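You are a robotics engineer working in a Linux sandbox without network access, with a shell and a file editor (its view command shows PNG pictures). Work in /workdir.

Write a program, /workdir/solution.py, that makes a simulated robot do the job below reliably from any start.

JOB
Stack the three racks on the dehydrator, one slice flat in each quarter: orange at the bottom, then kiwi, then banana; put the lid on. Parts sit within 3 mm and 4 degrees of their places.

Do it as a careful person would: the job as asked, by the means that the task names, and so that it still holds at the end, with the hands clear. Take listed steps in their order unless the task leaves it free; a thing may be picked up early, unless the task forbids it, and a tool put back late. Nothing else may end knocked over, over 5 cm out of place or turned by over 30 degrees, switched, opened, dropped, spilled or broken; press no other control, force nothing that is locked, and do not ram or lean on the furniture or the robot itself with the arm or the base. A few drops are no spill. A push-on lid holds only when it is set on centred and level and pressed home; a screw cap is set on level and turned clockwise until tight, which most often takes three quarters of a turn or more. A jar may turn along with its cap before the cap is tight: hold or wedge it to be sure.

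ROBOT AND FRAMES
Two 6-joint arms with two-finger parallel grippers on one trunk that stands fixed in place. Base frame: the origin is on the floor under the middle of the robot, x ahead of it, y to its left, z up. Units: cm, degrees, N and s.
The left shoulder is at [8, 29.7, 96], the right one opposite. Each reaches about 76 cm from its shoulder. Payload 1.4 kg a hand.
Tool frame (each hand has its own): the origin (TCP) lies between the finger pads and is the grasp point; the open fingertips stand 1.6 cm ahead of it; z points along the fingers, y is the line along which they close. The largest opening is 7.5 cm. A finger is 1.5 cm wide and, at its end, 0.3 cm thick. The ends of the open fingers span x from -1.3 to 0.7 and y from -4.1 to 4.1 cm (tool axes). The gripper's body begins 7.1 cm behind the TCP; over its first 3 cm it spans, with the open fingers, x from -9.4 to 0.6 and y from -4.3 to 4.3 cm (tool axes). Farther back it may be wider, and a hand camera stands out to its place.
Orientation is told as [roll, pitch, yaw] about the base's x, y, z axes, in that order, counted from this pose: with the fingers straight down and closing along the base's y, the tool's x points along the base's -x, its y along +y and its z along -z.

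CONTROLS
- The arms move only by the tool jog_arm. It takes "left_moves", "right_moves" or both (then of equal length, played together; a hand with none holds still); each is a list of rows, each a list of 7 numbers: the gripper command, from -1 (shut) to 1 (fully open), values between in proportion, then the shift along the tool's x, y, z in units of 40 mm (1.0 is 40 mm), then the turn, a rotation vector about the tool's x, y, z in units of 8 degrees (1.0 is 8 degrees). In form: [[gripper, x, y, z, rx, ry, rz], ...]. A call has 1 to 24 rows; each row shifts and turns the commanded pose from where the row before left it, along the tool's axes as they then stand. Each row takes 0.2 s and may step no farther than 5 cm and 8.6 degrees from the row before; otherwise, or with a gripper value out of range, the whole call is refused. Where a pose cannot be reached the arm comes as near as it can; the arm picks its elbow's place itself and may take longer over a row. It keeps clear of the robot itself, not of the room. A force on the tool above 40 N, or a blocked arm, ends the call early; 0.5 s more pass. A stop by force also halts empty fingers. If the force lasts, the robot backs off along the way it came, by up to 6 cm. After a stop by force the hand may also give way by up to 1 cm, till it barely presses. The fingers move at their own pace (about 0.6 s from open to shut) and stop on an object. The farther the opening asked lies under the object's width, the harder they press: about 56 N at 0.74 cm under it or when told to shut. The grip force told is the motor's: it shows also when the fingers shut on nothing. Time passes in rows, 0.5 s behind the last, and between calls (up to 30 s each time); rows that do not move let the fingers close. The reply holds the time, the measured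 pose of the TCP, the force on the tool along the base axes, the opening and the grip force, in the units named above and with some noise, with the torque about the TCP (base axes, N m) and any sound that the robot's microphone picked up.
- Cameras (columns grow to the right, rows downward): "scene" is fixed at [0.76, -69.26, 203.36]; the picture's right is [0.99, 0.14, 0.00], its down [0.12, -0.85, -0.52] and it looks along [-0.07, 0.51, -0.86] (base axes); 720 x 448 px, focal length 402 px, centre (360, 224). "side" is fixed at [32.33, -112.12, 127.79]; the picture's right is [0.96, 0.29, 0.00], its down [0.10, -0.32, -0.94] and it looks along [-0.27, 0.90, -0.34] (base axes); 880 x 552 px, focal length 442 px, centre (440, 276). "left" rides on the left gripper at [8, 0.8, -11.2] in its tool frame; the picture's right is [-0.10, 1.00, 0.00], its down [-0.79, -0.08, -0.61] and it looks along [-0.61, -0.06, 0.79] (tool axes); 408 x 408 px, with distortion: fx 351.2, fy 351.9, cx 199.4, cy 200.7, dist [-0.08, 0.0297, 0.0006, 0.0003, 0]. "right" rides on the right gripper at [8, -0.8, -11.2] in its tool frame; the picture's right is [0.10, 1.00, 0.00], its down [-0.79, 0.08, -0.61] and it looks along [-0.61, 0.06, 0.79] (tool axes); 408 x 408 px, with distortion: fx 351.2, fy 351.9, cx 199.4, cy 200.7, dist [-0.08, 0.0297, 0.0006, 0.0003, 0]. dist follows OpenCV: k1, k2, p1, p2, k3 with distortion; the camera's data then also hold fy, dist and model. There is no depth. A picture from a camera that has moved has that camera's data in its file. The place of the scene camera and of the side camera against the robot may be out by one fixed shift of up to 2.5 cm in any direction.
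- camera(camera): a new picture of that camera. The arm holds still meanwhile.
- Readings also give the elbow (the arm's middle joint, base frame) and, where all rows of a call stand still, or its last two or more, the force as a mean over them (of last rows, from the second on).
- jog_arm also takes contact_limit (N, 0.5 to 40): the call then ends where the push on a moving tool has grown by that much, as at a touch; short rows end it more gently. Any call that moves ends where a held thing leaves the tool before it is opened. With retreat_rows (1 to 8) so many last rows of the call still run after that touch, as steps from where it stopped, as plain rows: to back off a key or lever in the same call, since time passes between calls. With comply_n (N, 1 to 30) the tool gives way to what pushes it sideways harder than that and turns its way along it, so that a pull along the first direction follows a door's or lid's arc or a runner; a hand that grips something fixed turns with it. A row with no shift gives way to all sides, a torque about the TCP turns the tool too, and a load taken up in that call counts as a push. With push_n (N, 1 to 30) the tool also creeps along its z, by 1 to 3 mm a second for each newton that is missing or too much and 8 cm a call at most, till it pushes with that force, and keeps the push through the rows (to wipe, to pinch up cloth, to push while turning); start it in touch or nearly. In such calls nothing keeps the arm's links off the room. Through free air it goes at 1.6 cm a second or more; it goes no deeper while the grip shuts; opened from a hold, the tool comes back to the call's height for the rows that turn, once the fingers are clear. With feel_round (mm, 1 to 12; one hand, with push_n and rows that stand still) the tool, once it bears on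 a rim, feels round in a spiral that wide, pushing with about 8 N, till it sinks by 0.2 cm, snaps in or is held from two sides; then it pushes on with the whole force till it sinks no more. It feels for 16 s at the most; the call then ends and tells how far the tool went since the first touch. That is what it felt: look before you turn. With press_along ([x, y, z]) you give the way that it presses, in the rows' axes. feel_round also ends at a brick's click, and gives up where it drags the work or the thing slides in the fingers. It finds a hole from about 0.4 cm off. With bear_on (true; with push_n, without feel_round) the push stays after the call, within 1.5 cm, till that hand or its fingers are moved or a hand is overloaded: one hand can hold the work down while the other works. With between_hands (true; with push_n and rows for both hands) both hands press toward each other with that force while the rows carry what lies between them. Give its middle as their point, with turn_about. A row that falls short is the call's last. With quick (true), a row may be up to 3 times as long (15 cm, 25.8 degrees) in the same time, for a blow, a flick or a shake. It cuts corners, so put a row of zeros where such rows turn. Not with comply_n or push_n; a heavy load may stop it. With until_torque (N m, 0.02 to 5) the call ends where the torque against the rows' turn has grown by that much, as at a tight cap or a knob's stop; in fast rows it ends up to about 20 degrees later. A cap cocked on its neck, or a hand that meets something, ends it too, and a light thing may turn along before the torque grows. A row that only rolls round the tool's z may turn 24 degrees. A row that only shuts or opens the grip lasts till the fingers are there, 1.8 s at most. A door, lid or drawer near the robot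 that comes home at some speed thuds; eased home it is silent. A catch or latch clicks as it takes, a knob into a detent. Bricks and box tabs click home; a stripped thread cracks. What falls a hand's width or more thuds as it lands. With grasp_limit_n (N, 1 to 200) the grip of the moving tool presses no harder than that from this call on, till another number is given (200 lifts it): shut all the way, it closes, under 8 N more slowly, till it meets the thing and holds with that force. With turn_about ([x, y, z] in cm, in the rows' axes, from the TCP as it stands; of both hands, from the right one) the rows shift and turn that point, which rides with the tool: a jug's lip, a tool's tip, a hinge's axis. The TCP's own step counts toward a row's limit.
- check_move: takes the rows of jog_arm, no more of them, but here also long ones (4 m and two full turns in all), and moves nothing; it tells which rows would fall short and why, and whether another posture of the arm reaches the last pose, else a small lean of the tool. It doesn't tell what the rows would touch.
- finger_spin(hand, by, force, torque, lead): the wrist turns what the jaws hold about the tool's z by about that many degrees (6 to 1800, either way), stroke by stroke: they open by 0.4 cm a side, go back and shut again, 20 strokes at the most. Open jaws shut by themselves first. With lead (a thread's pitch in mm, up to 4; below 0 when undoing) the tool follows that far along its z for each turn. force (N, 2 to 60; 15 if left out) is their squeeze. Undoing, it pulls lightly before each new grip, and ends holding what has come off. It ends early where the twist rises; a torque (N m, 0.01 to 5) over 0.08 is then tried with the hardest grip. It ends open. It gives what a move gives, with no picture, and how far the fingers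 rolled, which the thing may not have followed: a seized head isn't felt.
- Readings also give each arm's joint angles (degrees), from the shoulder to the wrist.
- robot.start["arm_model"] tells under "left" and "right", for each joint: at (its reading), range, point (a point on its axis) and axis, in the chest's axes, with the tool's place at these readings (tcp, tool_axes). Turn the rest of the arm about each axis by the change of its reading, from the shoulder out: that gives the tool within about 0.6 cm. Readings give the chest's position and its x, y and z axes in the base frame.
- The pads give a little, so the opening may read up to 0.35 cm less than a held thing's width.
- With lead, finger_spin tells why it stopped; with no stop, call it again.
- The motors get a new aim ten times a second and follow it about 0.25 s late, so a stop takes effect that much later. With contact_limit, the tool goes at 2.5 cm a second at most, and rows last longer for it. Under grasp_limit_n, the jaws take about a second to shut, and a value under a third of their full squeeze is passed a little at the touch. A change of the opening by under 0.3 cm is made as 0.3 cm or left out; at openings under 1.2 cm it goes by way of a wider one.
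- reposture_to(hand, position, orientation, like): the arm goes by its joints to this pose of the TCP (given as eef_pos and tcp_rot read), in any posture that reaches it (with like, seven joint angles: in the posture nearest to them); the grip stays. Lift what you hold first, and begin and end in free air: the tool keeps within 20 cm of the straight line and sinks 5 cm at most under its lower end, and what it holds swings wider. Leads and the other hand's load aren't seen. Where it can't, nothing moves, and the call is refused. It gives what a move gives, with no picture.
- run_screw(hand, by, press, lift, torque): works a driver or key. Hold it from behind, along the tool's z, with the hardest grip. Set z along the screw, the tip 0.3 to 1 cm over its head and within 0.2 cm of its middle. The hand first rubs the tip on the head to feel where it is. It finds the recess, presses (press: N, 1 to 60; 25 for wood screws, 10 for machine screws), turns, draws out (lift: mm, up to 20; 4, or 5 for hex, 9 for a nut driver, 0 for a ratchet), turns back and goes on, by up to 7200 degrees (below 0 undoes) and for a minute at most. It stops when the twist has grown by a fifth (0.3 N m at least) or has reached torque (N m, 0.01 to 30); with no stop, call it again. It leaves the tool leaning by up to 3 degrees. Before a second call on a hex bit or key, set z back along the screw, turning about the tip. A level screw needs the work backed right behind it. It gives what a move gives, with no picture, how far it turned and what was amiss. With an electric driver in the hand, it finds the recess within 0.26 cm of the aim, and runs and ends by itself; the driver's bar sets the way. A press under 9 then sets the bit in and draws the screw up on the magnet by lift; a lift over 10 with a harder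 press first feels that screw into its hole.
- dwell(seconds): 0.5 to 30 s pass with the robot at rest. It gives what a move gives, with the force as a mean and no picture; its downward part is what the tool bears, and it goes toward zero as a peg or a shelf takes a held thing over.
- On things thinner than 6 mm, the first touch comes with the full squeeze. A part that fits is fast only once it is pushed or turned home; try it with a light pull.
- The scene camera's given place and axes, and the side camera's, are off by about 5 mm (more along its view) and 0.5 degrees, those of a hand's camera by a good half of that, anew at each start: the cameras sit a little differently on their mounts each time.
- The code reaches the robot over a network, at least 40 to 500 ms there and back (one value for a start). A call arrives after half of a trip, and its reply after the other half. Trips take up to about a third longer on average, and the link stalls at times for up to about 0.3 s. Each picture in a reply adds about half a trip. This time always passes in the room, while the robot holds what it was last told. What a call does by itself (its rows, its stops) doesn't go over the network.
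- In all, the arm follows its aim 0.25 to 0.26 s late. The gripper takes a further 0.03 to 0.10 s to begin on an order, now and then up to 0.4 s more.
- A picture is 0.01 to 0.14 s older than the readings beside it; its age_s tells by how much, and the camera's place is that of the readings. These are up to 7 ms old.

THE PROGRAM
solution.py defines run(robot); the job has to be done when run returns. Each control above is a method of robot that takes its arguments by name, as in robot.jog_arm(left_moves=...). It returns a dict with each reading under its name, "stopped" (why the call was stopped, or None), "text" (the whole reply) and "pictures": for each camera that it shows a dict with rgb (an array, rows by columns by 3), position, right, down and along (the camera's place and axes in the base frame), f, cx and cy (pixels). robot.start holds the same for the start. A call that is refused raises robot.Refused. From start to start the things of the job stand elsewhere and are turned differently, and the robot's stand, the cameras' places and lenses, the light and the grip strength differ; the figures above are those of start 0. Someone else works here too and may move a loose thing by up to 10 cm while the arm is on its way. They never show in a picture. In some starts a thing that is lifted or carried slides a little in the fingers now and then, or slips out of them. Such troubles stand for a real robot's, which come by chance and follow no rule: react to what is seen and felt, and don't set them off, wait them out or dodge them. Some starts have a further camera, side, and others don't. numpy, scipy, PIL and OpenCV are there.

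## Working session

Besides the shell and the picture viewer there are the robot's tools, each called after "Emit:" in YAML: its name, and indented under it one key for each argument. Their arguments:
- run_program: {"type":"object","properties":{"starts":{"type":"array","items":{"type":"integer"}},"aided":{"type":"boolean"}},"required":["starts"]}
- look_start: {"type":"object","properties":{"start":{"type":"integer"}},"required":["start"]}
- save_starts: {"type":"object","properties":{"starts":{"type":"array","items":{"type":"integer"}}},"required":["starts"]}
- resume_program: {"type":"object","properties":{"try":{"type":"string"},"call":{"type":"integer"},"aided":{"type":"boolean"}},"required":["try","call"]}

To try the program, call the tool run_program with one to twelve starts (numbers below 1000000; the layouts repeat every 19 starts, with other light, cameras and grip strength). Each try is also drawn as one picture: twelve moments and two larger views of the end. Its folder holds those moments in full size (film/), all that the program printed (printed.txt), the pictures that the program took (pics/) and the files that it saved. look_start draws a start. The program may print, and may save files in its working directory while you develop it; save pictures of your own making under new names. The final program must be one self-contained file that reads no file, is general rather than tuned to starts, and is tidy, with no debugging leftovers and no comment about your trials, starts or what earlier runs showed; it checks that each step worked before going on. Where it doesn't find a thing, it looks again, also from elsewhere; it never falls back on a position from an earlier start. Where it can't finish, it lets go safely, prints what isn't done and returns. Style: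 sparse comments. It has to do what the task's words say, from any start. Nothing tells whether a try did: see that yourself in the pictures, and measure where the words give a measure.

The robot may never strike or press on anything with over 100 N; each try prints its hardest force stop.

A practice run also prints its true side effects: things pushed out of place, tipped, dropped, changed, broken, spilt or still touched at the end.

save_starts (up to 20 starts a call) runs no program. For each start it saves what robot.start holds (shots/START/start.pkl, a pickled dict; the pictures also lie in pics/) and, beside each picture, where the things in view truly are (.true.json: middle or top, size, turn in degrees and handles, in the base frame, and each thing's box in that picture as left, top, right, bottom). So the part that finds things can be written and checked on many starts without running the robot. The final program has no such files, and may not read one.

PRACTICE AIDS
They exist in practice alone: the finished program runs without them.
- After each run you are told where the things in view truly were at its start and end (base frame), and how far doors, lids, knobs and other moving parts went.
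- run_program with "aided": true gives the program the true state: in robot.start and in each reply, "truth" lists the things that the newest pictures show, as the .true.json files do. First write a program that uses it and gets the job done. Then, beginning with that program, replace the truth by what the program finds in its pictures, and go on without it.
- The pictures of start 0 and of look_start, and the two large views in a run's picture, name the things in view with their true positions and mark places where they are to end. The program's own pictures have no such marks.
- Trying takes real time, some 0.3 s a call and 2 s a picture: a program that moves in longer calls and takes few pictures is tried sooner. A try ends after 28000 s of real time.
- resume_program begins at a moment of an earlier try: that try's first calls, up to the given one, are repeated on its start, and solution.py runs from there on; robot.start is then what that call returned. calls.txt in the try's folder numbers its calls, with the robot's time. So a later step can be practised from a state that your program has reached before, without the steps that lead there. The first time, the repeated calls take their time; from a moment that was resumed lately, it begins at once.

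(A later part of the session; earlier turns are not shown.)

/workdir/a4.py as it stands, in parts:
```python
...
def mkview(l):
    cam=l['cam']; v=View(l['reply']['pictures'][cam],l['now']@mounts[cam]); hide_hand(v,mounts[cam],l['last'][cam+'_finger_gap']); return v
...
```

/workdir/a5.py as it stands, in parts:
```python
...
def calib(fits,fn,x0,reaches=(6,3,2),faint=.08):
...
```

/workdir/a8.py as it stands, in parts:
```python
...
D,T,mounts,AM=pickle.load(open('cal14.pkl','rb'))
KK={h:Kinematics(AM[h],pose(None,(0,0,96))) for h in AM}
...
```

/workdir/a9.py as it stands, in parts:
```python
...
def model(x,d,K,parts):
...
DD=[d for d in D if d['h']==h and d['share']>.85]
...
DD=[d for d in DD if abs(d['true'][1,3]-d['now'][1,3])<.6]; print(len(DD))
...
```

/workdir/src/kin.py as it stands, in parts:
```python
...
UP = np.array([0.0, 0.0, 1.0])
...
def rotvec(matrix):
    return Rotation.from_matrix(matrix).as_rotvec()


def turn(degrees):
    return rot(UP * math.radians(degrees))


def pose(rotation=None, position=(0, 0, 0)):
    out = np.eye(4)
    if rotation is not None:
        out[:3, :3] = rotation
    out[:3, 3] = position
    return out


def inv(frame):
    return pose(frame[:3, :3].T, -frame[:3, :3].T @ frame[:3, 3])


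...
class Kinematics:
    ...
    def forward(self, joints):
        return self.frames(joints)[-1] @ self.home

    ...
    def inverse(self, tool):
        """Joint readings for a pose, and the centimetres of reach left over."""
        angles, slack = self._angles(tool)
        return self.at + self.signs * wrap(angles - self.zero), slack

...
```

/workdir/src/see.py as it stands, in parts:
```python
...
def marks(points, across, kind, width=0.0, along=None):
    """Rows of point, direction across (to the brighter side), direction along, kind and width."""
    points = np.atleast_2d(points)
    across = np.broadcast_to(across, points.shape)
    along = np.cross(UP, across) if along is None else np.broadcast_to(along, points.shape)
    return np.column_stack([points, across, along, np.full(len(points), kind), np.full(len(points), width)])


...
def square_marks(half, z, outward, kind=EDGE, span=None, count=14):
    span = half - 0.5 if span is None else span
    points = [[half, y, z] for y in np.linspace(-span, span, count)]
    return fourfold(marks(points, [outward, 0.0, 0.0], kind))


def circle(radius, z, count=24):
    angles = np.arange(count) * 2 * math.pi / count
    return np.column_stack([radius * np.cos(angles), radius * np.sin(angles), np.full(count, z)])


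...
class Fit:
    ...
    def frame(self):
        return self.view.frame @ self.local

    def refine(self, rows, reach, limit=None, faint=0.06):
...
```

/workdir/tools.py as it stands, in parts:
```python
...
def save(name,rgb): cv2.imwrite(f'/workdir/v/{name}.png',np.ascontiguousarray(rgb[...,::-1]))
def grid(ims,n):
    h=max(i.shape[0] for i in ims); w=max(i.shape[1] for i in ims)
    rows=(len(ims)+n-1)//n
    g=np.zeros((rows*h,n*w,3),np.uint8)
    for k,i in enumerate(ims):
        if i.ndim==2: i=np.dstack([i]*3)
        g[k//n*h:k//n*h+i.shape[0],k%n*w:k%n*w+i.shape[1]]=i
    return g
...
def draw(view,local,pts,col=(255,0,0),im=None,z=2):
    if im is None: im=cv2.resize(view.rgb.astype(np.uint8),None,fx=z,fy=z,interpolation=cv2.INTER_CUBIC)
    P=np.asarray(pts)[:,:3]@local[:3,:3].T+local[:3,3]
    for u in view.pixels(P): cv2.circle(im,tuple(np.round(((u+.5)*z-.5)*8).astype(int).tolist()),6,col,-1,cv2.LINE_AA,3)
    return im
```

View /workdir/v/e1.png

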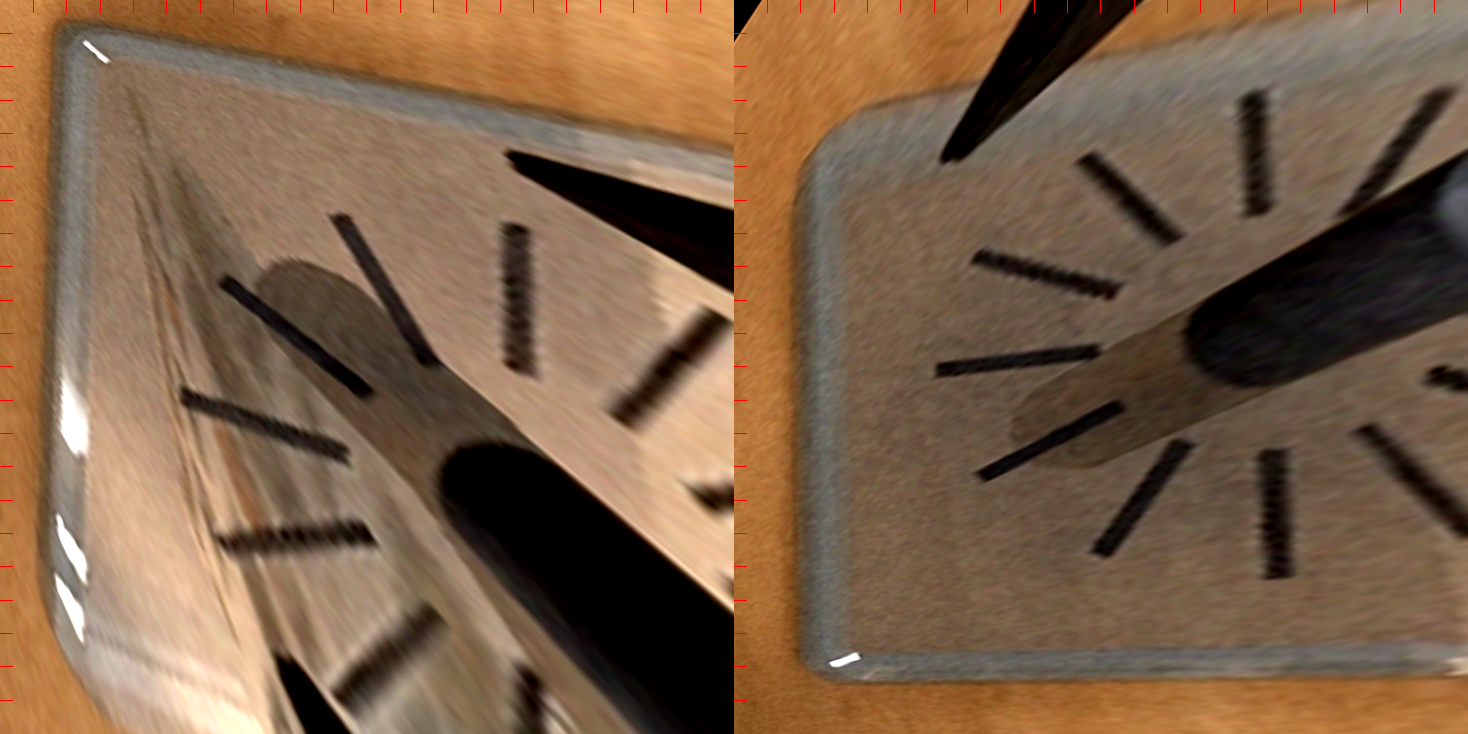

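```bash
cd /workdir; cat > a13.py <<'EOF'
import io,contextlib
with contextlib.redirect_stdout(io.StringIO()):
    from a5 import *
    P5=P; m5=mounts
    exec(open('a9.py').read().split("h='left'; K=KK[h]; prev")[0])
h='right'; K=KK[h]; DD=[d for d in D if d['h']==h and d['share']>.8]
for d in DD: d['q']=K.inverse(d['now'])[0]; d['tau']=0; d['fix']=inv(K.forward(d['q']))@d['now']; d['true']=T[0]@inv(d['local'])@inv(mounts[h])
parts=['off','tool','j0']
def res(v):
    x={p:v[6*i:6*i+6] for i,p in enumerate(parts)}; out=[]
    for d in DD:
        m=model(x,d,K,parts); out.append(np.concatenate([(d['true'][:3,3]-m[:3,3])*10,4*np.degrees(rotvec(d['true'][:3,:3]@m[:3,:3].T))]))
    return np.concatenate([np.ravel(out),v*.7])
s=optimize.least_squares(res,np.zeros(18),max_nfev=5); print(s.x, s.fun[:-18].reshape(-1,6).std(0)); x={p:s.x[6*i:6*i+6] for i,p in enumerate(parts)}
def spokes(r0,r1,z0,z1,w=.25):
    c=circle(1,0,12); d=c*(r1-r0)+[0,0,z1-z0]; d/=np.linalg.norm(d,axis=1,keepdims=True)
    rows=[marks(c*(r0+(r1-r0)*t)+[0,0,z0+(z1-z0)*t],np.cross(UP,c),LINE,w,along=d) for t in np.linspace(.12,.88,6)]
    return np.vstack(rows+[marks(c*r0+[0,0,z0],-d,EDGE,along=np.cross(UP,c)),marks(c*r1+[0,0,z1],d,EDGE,along=np.cross(UP,c))])
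fits=[]
for l in P5[83:99]:
    v=mkview(l); q=K.inverse(l['now'])[0]; v.frame=model(x,dict(q=q,tau=0,fix=inv(K.forward(q))@l['now']),K,parts)@mounts[h]
    fits.append(Fit(v,inv(v.frame)@pose(turn(-2),(74,-23,74)),.5,1))
if __name__=='__main__':
    ims=[draw(f.view,f.local,np.vstack([spokes(2.5,6.5,1.8,1.8)[:,:3],square_marks(9,.6,1)[:,:3],circle(1.4,3.9,12)]),z=3)[200:700,150:1050] for f in fits[:4]]
    save('e1',np.clip(grid(ims,2)*1.4,0,255).astype(np.uint8))
EOF
python3 a13.py
```

```text
[ 0.13  1.05 -0.04  2.97  1.62  1.28 -0.12  0.11 -0.25 -0.43  0.22  1.28  1.25 -0.25  0.26 -0.44 -0.2   0.13] [0.91 0.48 0.48 0.59 0.46 0.55]
```

View /workdir/v/e1.png

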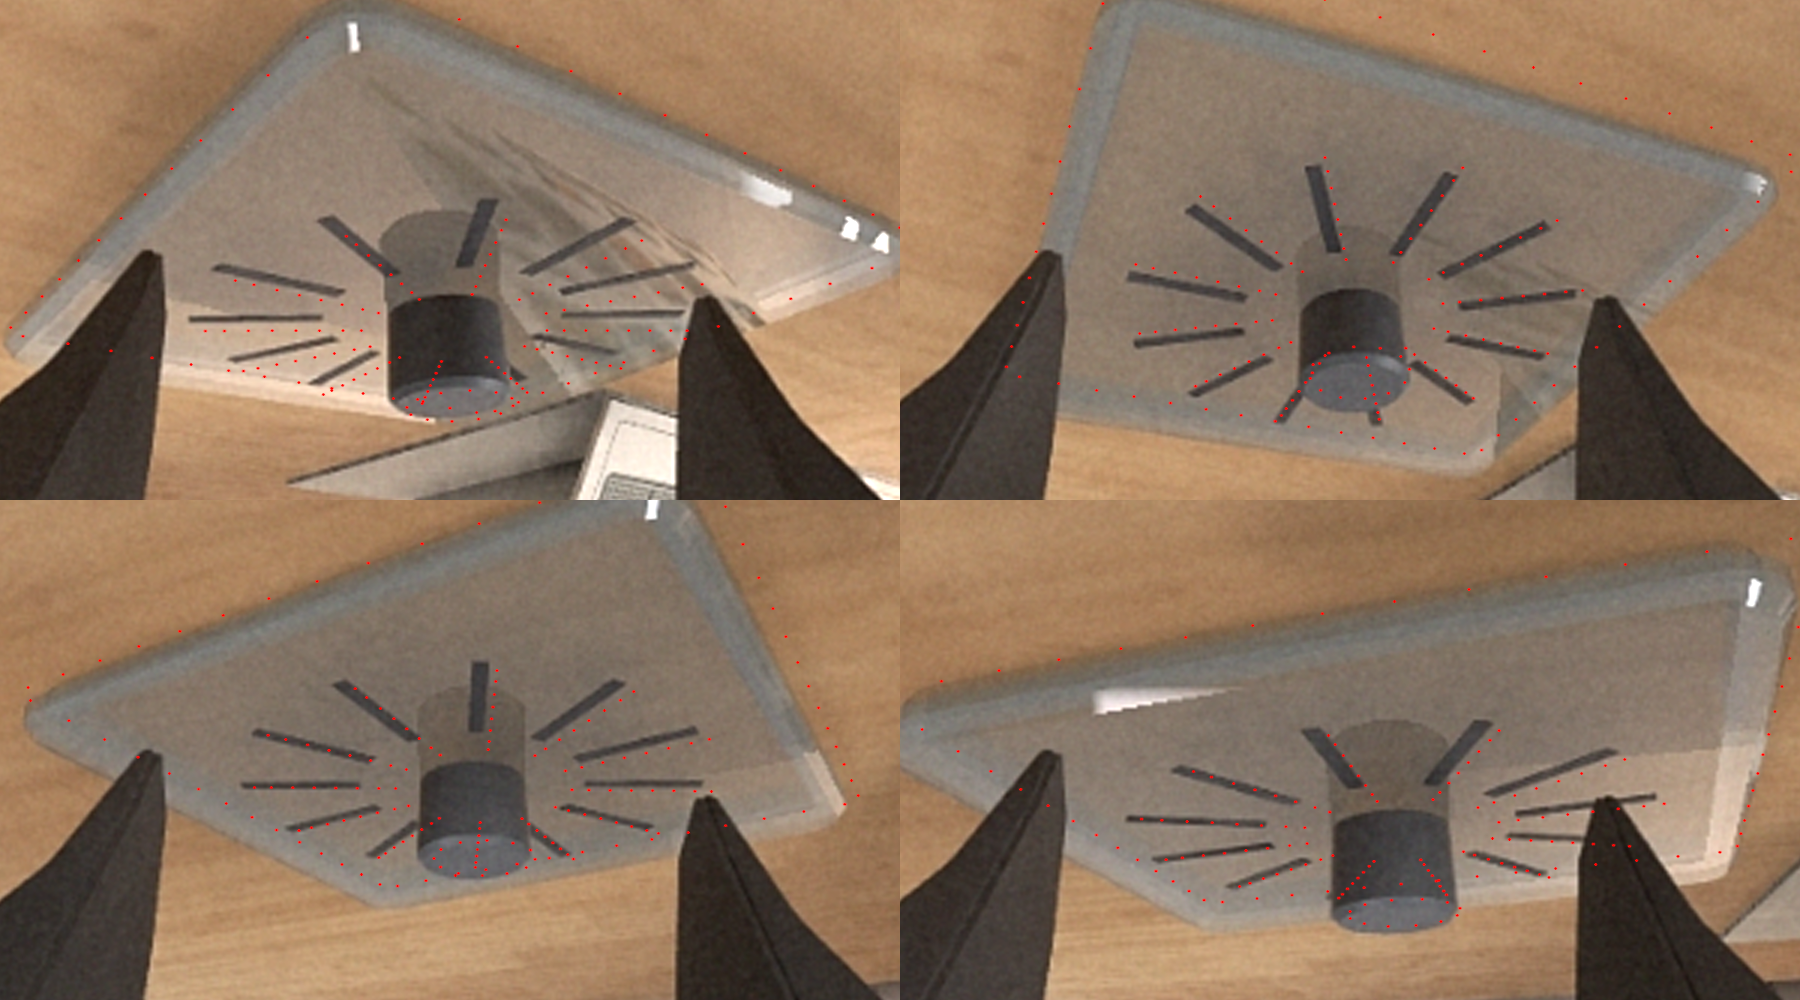

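```bash
cd /workdir; cat > a14.py <<'EOF'
from a13 import *
np.set_printoptions(precision=3)
def vis(rows,f):
    p=rows[:,:3]; run=(f.eye-p)[:,:2]/(f.eye[2]-p[:,2:]); ok=np.ones(len(p),bool)
    for hh in np.linspace(0,2.4,8): ok&=np.linalg.norm(p[:,:2]+run*hh,axis=1)>1.8
    return rows[ok]
g=[3.2,6.5]
for f in fits:
    f.local=f.local@pose(None,[0,0,1.7]); f.guess=f.local
    for r in (8,5,3,2): f.refine(vis(spokes(*g,0,0,.3),f),r,faint=.08)
def sp(x,f): return spokes(x[0],x[1],0,0,.3)
for it in range(3):
    g[0]=calib(fits,lambda x,f:sp([x[0],g[1]],f),g[:1],(3,2))[0][0]
    for f in fits:
        f.prior*=.3
        for r in (3,2): f.refine(vis(spokes(*g,0,0,.3),f),r,faint=.08)
print(g,np.array([f.share for f in fits]))
print(np.array([f.frame[:3,3] for f in fits]).mean(0),np.array([f.frame[:3,3] for f in fits]).std(0))
def sel(rows,f,near):
    ref=square_marks(8.5,0,1,span=7); d=np.sum(ref[:,3:6]*(f.eye-ref[:,:3]),1); return rows[d>4] if near else rows[d<-2]
print('far outer',calib(fits,lambda x,f:sel(square_marks(x[0],x[1],-1,BORDER,7),f,False),[9,0]))
for z in (-.3,-1.2,-1.7): print('near outer',calib(fits,lambda x,f:sel(square_marks(x[0],x[1],-1,BORDER,7),f,True),[8.7,z]))
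def hub(x,f,top):
    c=circle(1,0,40); k=(c@f.eye<0) if top else (c@f.eye>0)
    return marks(circle(x[0],x[1],40)[k],c[k],EDGE)
print('hub top',calib(fits,lambda x,f:hub(x,f,True),[1.4,2.2],faint=.2)); print('hub foot',calib(fits,lambda x,f:hub(x,f,False),[1.4,0],faint=.2))
ims=[draw(f.view,f.local,np.vstack([spokes(*g,0,0)[:,:3],square_marks(9,0,1)[:,:3],square_marks(8.5,-1.6,1)[:,:3],circle(1.4,2.3,12)]),z=3)[150:700,150:1050] for f in fits[2:4]]
save('e1',np.clip(grid(ims,2)*1.4,0,255).astype(np.uint8))
EOF
python3 a14.py
```

```text
[ 0.13  1.05 -0.04  2.97  1.62  1.28 -0.12  0.11 -0.25 -0.43  0.22  1.28  1.25 -0.25  0.26 -0.44 -0.2   0.13] [0.91 0.48 0.48 0.59 0.46 0.55]
[np.float64(3.1129492647932993), 6.5] [1.    1.    1.    1.    1.    1.    1.    1.    1.    1.    1.    1.    1.    1.    1.    0.974]
[ 73.686 -23.219  75.888] [0.256 0.242 0.137]
far outer (array([ 8.54 , -0.002]), 334, np.float64(0.3100271900986424))
near outer (array([ 8.525, -0.69 ]), 167, np.float64(0.538269887462071))
near outer (array([ 8.297, -1.405]), 208, np.float64(0.3244263570635181))
near outer (array([ 8.32 , -1.387]), 217, np.float64(0.34879177506777603))
hub top (array([1.379, 2.34 ]), 264, np.float64(0.08600199416412357))
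hub foot (array([ 1.459, -0.016]), 300, np.float64(0.08366108233757383))
```

View /workdir/v/e1.png

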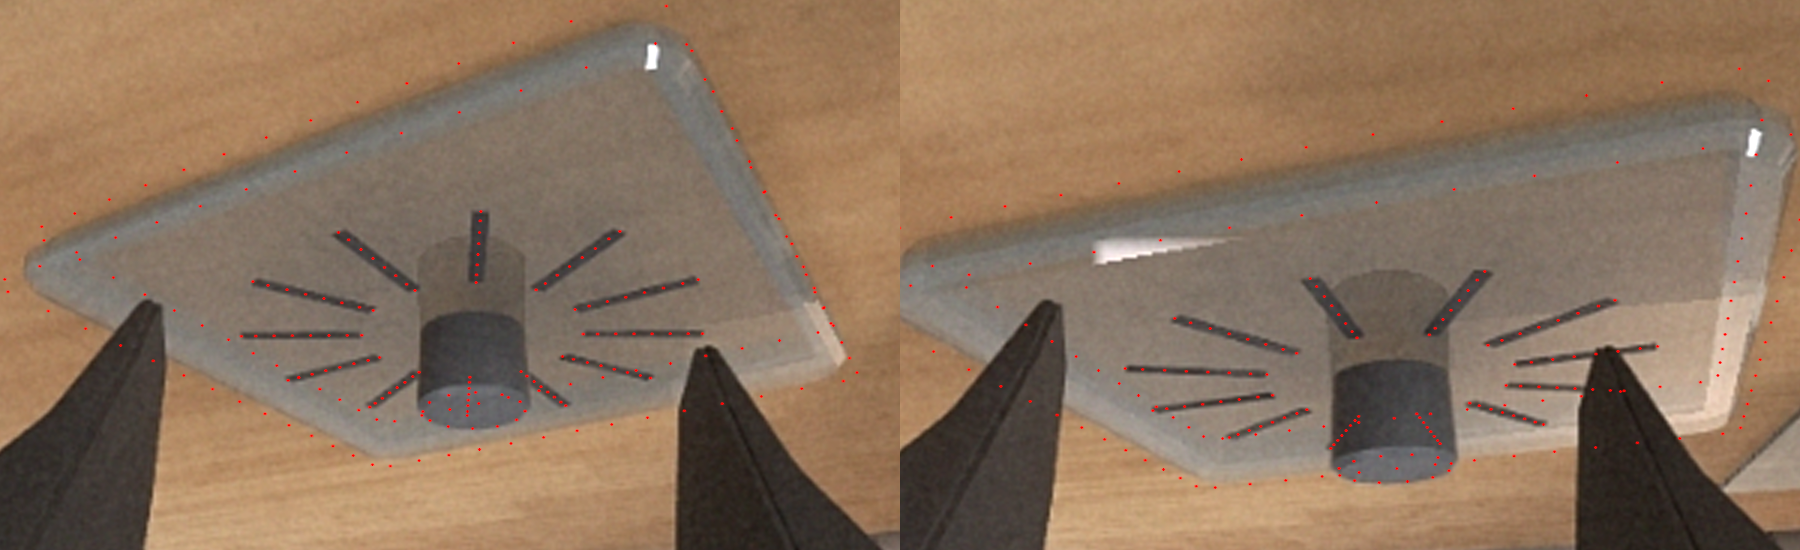

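```bash
cd /workdir && ls -la . src runs && cat src/kin.py
```

```text
.:
total 176
drwxr-xr-x  8 agent agent  4096 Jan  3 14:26 .
drwxr-xr-x 22 root  root   4096 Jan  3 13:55 ..
-rw-r--r--  1 agent agent  1378 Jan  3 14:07 a1.py
-rw-r--r--  1 agent agent   646 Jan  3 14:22 a10.py
-rw-r--r--  1 agent agent   633 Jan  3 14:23 a11.py
-rw-r--r--  1 agent agent   818 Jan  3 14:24 a12.py
-rw-r--r--  1 agent agent  1675 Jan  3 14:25 a13.py
-rw-r--r--  1 agent agent  1675 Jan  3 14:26 a14.py
-rw-r--r--  1 agent agent  1042 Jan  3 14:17 a2.py
-rw-r--r--  1 agent agent   801 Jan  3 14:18 a3.py
-rw-r--r--  1 agent agent  1366 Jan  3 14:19 a4.py
-rw-r--r--  1 agent agent  1891 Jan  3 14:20 a5.py
-rw-r--r--  1 agent agent  3275 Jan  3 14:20 a6.py
-rw-r--r--  1 agent agent  1195 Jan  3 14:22 a7.py
-rw-r--r--  1 agent agent  2371 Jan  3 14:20 a8.py
-rw-r--r--  1 agent agent  2294 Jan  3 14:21 a9.py
-rw-r--r--  1 agent agent 70319 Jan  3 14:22 cal14.pkl
drwxr-xr-x  2 agent agent  4096 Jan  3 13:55 pics
drwxr-xr-x  6 agent agent  4096 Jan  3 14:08 runs
drwxr-xr-x 21 agent agent  4096 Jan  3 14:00 shots
-rw-r--r--  1 agent agent  9775 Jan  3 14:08 solution.py
drwxr-xr-x  2 agent agent  4096 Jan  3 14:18 src
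drwxr-xr-x  3 agent agent  4096 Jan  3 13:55 start0
-rw-r--r--  1 agent agent  2198 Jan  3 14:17 tools.py
drwxr-xr-x  2 agent agent  4096 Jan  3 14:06 v

runs:
total 24
drwxr-xr-x 6 agent agent 4096 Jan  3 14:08 .
drwxr-xr-x 8 agent agent 4096 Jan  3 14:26 ..
drwxr-xr-x 3 agent agent 4096 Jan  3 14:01 002_start14
drwxr-xr-x 4 agent agent 4096 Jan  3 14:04 003_start1
drwxr-xr-x 4 agent agent 4096 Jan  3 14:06 004_start1
drwxr-xr-x 4 agent agent 4096 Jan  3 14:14 005_start14

src:
total 40
drwxr-xr-x 2 agent agent 4096 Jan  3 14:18 .
drwxr-xr-x 8 agent agent 4096 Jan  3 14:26 ..
-rw-r--r-- 1 agent agent 1333 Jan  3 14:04 exp1.py
-rw-r--r-- 1 agent agent 2308 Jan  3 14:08 exp2.py
-rw-r--r-- 1 agent agent 2422 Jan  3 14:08 exp_common.py
-rw-r--r-- 1 agent agent 5045 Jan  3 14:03 kin.py
-rw-r--r-- 1 agent agent 1782 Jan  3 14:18 models.py
-rw-r--r-- 1 agent agent 7277 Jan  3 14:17 see.py
import math

import cv2
import numpy as np
from scipy import ndimage, optimize
from scipy.spatial.transform import Rotation

UP = np.array([0.0, 0.0, 1.0])
FINGERS_DOWN = np.diag([-1.0, 1.0, -1.0])


# ---------------------------------------------------------------- geometry

def rot(vector):
    return cv2.Rodrigues(np.asarray(vector, float).reshape(3, 1))[0]


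def rotvec(matrix):
    return Rotation.from_matrix(matrix).as_rotvec()


def turn(degrees):
    return rot(UP * math.radians(degrees))


def pose(rotation=None, position=(0, 0, 0)):
    out = np.eye(4)
    if rotation is not None:
        out[:3, :3] = rotation
    out[:3, 3] = position
    return out


def inv(frame):
    return pose(frame[:3, :3].T, -frame[:3, :3].T @ frame[:3, 3])


def apply(frame, points):
    return np.asarray(points, float) @ frame[:3, :3].T + frame[:3, 3]


def shifted(frame, by):
    return pose(frame[:3, :3], frame[:3, 3] + np.asarray(by, float))


def wrap(angle, period=360.0):
    return (angle + period / 2) % period - period / 2


def heading(vector):
    return math.degrees(math.atan2(vector[1], vector[0]))


def tool_pose(position, yaw, lean):
    """Fingers leaning from straight down toward the heading `yaw`, closing level."""
    return pose(turn(yaw) @ rot([0, -math.radians(lean), 0]) @ FINGERS_DOWN, position)


def between(a, b, share):
    spin = rotvec(a[:3, :3].T @ b[:3, :3])
    return pose(a[:3, :3] @ rot(spin * share), a[:3, 3] + share * (b[:3, 3] - a[:3, 3]))


def distance(a, b):
    """Centimetres and degrees between two poses."""
    angle = np.linalg.norm(rotvec(a[:3, :3].T @ b[:3, :3]))
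    return float(np.linalg.norm(a[:3, 3] - b[:3, 3])), math.degrees(angle)


class Kinematics:
    """Closed-form model of one arm: a swivel, three parallel joints and a two-axis wrist."""

    JOINTS = [0, 1, 3, 4, 5, 6]

    def __init__(self, model, chest):
        def column(name):
            return np.array([model[name][j] for j in self.JOINTS], float)

        self.at, self.range = column("at"), column("range")
        self.points = apply(chest, column("point"))
        axes = column("axis") @ chest[:3, :3].T
        self.axes = axes / np.linalg.norm(axes, axis=1, keepdims=True)
        tool = Rotation.from_matrix(np.array(model["tool_axes"]).T).as_matrix()
        self.home = chest @ pose(tool, model["tcp"])
        self.foot = self.points[0]
        self.wrist = apply(inv(self.home), self._wrist_centre())
        self.shoulder_out = np.linalg.norm((self.points[1] - self.foot)[:2])
        self.upper, self.fore = np.linalg.norm(np.diff(self.points[1:4], axis=0), axis=1)
        self.link = np.linalg.norm(self._wrist_centre() - self.points[3])
        self.signs = np.sign([self.axes[0][2], 1, 1, 1, 1, 1])
        self.zero = self._angles(self.home)[0]
        for j in range(1, 6):
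            nudged = self._angles(self.forward(self.at + np.eye(6)[j]))[0]
            self.signs[j] = np.sign(wrap(nudged[j] - self.zero[j]))

    def _wrist_centre(self):
        return self.points[4] + self.axes[4] * ((self.points[5] - self.points[4]) @ self.axes[4])

    def frames(self, joints):
        out, frame = [], np.eye(4)
        for point, axis, angle in zip(self.points, self.axes, np.radians(joints - self.at)):
            spin = rot(axis * angle)
            frame = frame @ pose(spin, point - spin @ point)
            out.append(frame)
        return out

    def forward(self, joints):
        return self.frames(joints)[-1] @ self.home

    def _angles(self, tool):
        centre = apply(tool, self.wrist)
        swivel = heading(centre - self.foot)
        local = turn(-swivel) @ tool[:3, :3]
        along = local[:, 2]
        side = math.asin(np.clip(along[1], -1, 1))
        pitch = math.atan2(along[0], -along[2])
        radial = np.array([math.cos(pitch), 0, math.sin(pitch)])
        roll = math.atan2(radial @ local[:, 1], -radial @ local[:, 0])
        out = np.linalg.norm((centre - self.foot)[:2]) - self.shoulder_out - self.link * math.sin(pitch)
        up = centre[2] - self.points[1][2] + self.link * math.cos(pitch)
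        span = math.hypot(out, up)
        cosine = (span ** 2 - self.upper ** 2 - self.fore ** 2) / (2 * self.upper * self.fore)
        bend = math.acos(np.clip(cosine, -1, 1))
        lift = math.atan2(up, out) + math.atan2(self.fore * math.sin(bend), self.upper + self.fore * math.cos(bend))
        angles = [swivel, *np.degrees([lift, bend, pitch - lift + bend, side, roll])]
        return np.array(angles), self.upper + self.fore - span

    def inverse(self, tool):
        """Joint readings for a pose, and the centimetres of reach left over."""
        angles, slack = self._angles(tool)
        return self.at + self.signs * wrap(angles - self.zero), slack

    def margin(self, tool):
        """How far a pose lies inside the workspace, in centimetres or fifths of degrees."""
        joints, slack = self.inverse(tool)
        room = np.minimum(joints - self.range[:, 0], self.range[:, 1] - joints).min()
        return min(slack, room / 5)
```

```bash
cd /workdir && cat src/see.py src/models.py
```

```text
# ---------------------------------------------------------------- pictures

EDGE, LINE, BORDER = 0, 1, 2


class View:
    """A picture with its lens, the camera's pose in the room and the pixels that show the room."""

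    def __init__(self, picture, frame):
        self.rgb = np.asarray(picture["rgb"], np.float32)
        self.gray = self.rgb.mean(axis=2)
        self.focal = np.array([picture["f"], picture.get("fy", picture["f"])], float)
        self.centre = np.array([picture["cx"], picture["cy"]], float)
        self.dist = np.array(picture.get("dist", np.zeros(5)), float)
        self.frame = frame
        self.free = np.zeros(self.gray.shape, np.uint8)
        self.free[2:-2, 2:-2] = 1

    def pixels(self, points):
        """Pixels of points given in the camera's axes."""
        flat = np.clip(points[..., :2] / np.maximum(points[..., 2:], 0.1), -3, 3)
        x, y = flat[..., 0], flat[..., 1]
        k1, k2, p1, p2, k3 = self.dist
        r2 = x * x + y * y
        gain = 1 + r2 * (k1 + r2 * (k2 + r2 * k3))
        bent = np.stack([x * gain + 2 * p1 * x * y + p2 * (r2 + 2 * x * x),
                         y * gain + p1 * (r2 + 2 * y * y) + 2 * p2 * x * y], axis=-1)
        return bent * self.focal + self.centre

    def sample(self, image, pixels):
        grid = pixels.reshape(len(pixels), -1, 2).astype(np.float32)
        mode = cv2.INTER_NEAREST if image.dtype == np.uint8 else cv2.INTER_LINEAR
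        out = cv2.remap(image, grid[..., 0], grid[..., 1], mode)
        return out.reshape(pixels.shape[:-1] + image.shape[2:])

    def hide(self, points, margin=3):
        """Masks the convex hull of points given in the camera's axes."""
        hull = cv2.convexHull(np.round(self.pixels(points)).astype(np.int32))
        self.free = self.free.copy()
        cv2.fillConvexPoly(self.free, hull, 0)
        cv2.polylines(self.free, [hull], True, 0, 2 * margin + 1)


def marks(points, across, kind, width=0.0, along=None):
    """Rows of point, direction across (to the brighter side), direction along, kind and width."""
    points = np.atleast_2d(points)
    across = np.broadcast_to(across, points.shape)
    along = np.cross(UP, across) if along is None else np.broadcast_to(along, points.shape)
    return np.column_stack([points, across, along, np.full(len(points), kind), np.full(len(points), width)])


def fourfold(rows):
    spins = [turn(90 * k).T for k in range(4)]
    return np.vstack([np.column_stack([rows[:, :3] @ s, rows[:, 3:6] @ s, rows[:, 6:9] @ s, rows[:, 9:]])
                      for s in spins])


def square_marks(half, z, outward, kind=EDGE, span=None, count=14):
    span = half - 0.5 if span is None else span
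    points = [[half, y, z] for y in np.linspace(-span, span, count)]
    return fourfold(marks(points, [outward, 0.0, 0.0], kind))


def circle(radius, z, count=24):
    angles = np.arange(count) * 2 * math.pi / count
    return np.column_stack([radius * np.cos(angles), radius * np.sin(angles), np.full(count, z)])


def trace(view, local, rows, reach, limit=None):
    """Searches across each mark. Gives the normals, the pixels found, their contrast and what was in view."""
    points = rows[:, :3]
    here = view.pixels(apply(local, points))
    along = view.pixels(apply(local, points + 0.1 * rows[:, 6:9])) - here
    along /= np.linalg.norm(along, axis=1, keepdims=True) + 1e-9
    normal = along[:, ::-1] * [1, -1]
    scale = 10 * np.sum(normal * (view.pixels(apply(local, points + 0.1 * rows[:, 3:6])) - here), axis=1)
    normal *= np.where(scale < 0, -1, 1)[:, None]
    scale = np.abs(scale)
    kind = rows[:, 9]
    gap = np.where(kind == LINE, np.maximum(rows[:, 10] * scale, 1.5), 1.0)
    steps = np.arange(-reach - 0.5, reach + 0.6, 0.5)
    offsets = steps[None, :, None] + gap[:, None, None] * np.array([-1, 0, 1])
    spots = here[:, None, None] + offsets[..., None] * normal[:, None, None]
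    shown = view.sample(view.free, spots).all(axis=2)
    before, middle, after = np.moveaxis(sum(view.sample(view.rgb, spots + t * along[:, None, None])
                                            for t in (-0.8, 0, 0.8)) / 3, 2, 0)
    step = (after - before).mean(axis=2)
    dip = (after + before - 2 * middle).mean(axis=2) / 2
    change = np.sqrt(((after - before) ** 2).mean(axis=2))
    level = (after + before).mean(axis=(1, 2)) / 2 + 15
    answer = np.choose(kind.astype(int)[:, None], [step, dip, change]) / level[:, None]
    peaks = np.zeros_like(shown)
    peaks[:, 1:-1] = (answer[:, 1:-1] >= answer[:, :-2]) & (answer[:, 1:-1] > answer[:, 2:])
    if limit is not None:
        peaks &= np.abs(steps) <= np.maximum(limit * scale, 1)[:, None]
    merit = np.where(peaks & shown, answer * np.exp(-0.4 * (steps / reach) ** 2), 0)
    best = np.clip(merit.argmax(axis=1), 1, len(steps) - 2)
    left, top, right = (answer[np.arange(len(rows)), best + k] for k in (-1, 0, 1))
    offset = steps[best] + 0.25 * np.clip((right - left) / np.maximum(2 * top - left - right, 1e-6), -1, 1)
    contrast = np.where(merit.max(axis=1) > 0, top, 0)
    visible = shown[:, len(steps) // 2] & ((kind != LINE) | (rows[:, 10] * scale > 0.9))
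    return normal, here + offset[:, None] * normal, contrast * visible, visible


def nudge(frame, twist):
    return frame @ pose(rot(twist[3:]), twist[:3])


def twist_between(a, b):
    step = inv(a) @ b
    return np.concatenate([step[:3, 3], rotvec(step[:3, :3])])


class Fit:
    """The pose of a thing in a camera's axes, refined on the marks of its model."""

    def __init__(self, view, local, slack_cm=2.0, slack_deg=4.0):
        self.view, self.local, self.guess = view, local, local
        self.prior = np.diag(np.concatenate([np.full(3, slack_cm), np.radians(slack_deg) * np.ones(3)]) ** -2.0)
        self.info = np.zeros((6, 6))
        self.share, self.count = 0.0, 0

    @property
    def eye(self):
        return inv(self.local)[:3, 3]

    @property
    def frame(self):
        return self.view.frame @ self.local

    def refine(self, rows, reach, limit=None, faint=0.06):
        if not len(rows):
            self.share, self.count = 0.0, 0
            return self
        normal, found, contrast, visible = trace(self.view, self.local, rows, reach, limit)
        keep = contrast > faint
        points, normal, found = rows[keep, :3], normal[keep], found[keep]
        trust = np.minimum(contrast[keep] / (2.5 * faint), 1.0)

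        def misfit(local):
            return np.sum(normal * (self.view.pixels(apply(local, points)) - found), axis=1)

        for spread in np.geomspace(max(reach / 2, 0.6), max(reach / 6, 0.5), 5):
            error = misfit(self.local)
            slope = np.column_stack([(misfit(nudge(self.local, d)) - error) / 1e-4 for d in np.eye(6) * 1e-4])
            weight = trust / (1 + (error / spread) ** 2) ** 2
            weight *= min(1.0, 60 / max(weight.sum(), 1)) / spread ** 2
            self.info = slope.T @ (slope * weight[:, None])
            pull = slope.T @ (weight * error) + self.prior @ twist_between(self.guess, self.local)
            self.local = nudge(self.local, -np.linalg.solve(self.info + self.prior, pull))
        self.count = int(np.sum(np.abs(misfit(self.local)) < 0.9))
        self.share = self.count / max(int(visible.sum()), 1)
        return self


# ---------------------------------------------------------------- the hand as its camera sees it

FINGER_BACK = np.array([[0.65, 0, 1.6], [-0.42, 0, 1.6], [-3.8, 0, -3.26]])
FINGER_FRONT = np.array([[0.65, 0.3, 1.6], [0.65, 0.74, -0.95], [0.65, 2.1, -4.1]])


def finger(points, gap, side):
    return (np.asarray(points, float) + [0, gap / 2, 0]) * [1, side, 1]


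def finger_marks(gap):
    rows = []
    for side in (-1, 1):
        for outline, outward in ((FINGER_BACK, -side), (FINGER_FRONT, side)):
            corners = finger(outline, gap, side)
            for a, b in zip(corners, corners[1:]):
                rows.append(marks(np.linspace(a, b, 10)[1:-1], [0.0, outward, 0.0], EDGE, along=b - a))
        rows.append(marks(finger([[0.65, y, 1.6] for y in (0.1, 0.15, 0.2)], gap, side), UP, EDGE, along=[0, 1, 0]))
    return np.vstack(rows)


def hide_hand(view, mount, gap, margin=3):
    to_camera = inv(mount)
    for side in (-1, 1):
        tip = [*FINGER_BACK, *FINGER_FRONT[:2]]
        root = [FINGER_BACK[2], [-6, 0, -6.3], *FINGER_FRONT[1:], [0.65, 3.1, -6.3]]
        for part in (tip, root):
            view.hide(apply(to_camera, finger(part, gap, side)), margin)
    view.hide(apply(to_camera, [[0.65, y, z] for y in (-8, 0, 8) for z in (-6.0, -9.0)]), margin)


def find_mount(pictures, mount, gap):
    """The camera's true place on the hand, from the outline of the fingers."""
    brightest = np.max([picture["rgb"] for picture in pictures], axis=0)
    view = View({**pictures[0], "rgb": brightest}, mount)
    view.rgb = np.minimum(view.rgb, 1.1 * np.percentile(view.gray[:140], 50))
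    fit = Fit(view, inv(mount), 0.6, 0.3)
    for reach in (32, 20, 10, 5, 2.5):
        fit.refine(finger_marks(gap), reach)
    return inv(fit.local), fit.share
```

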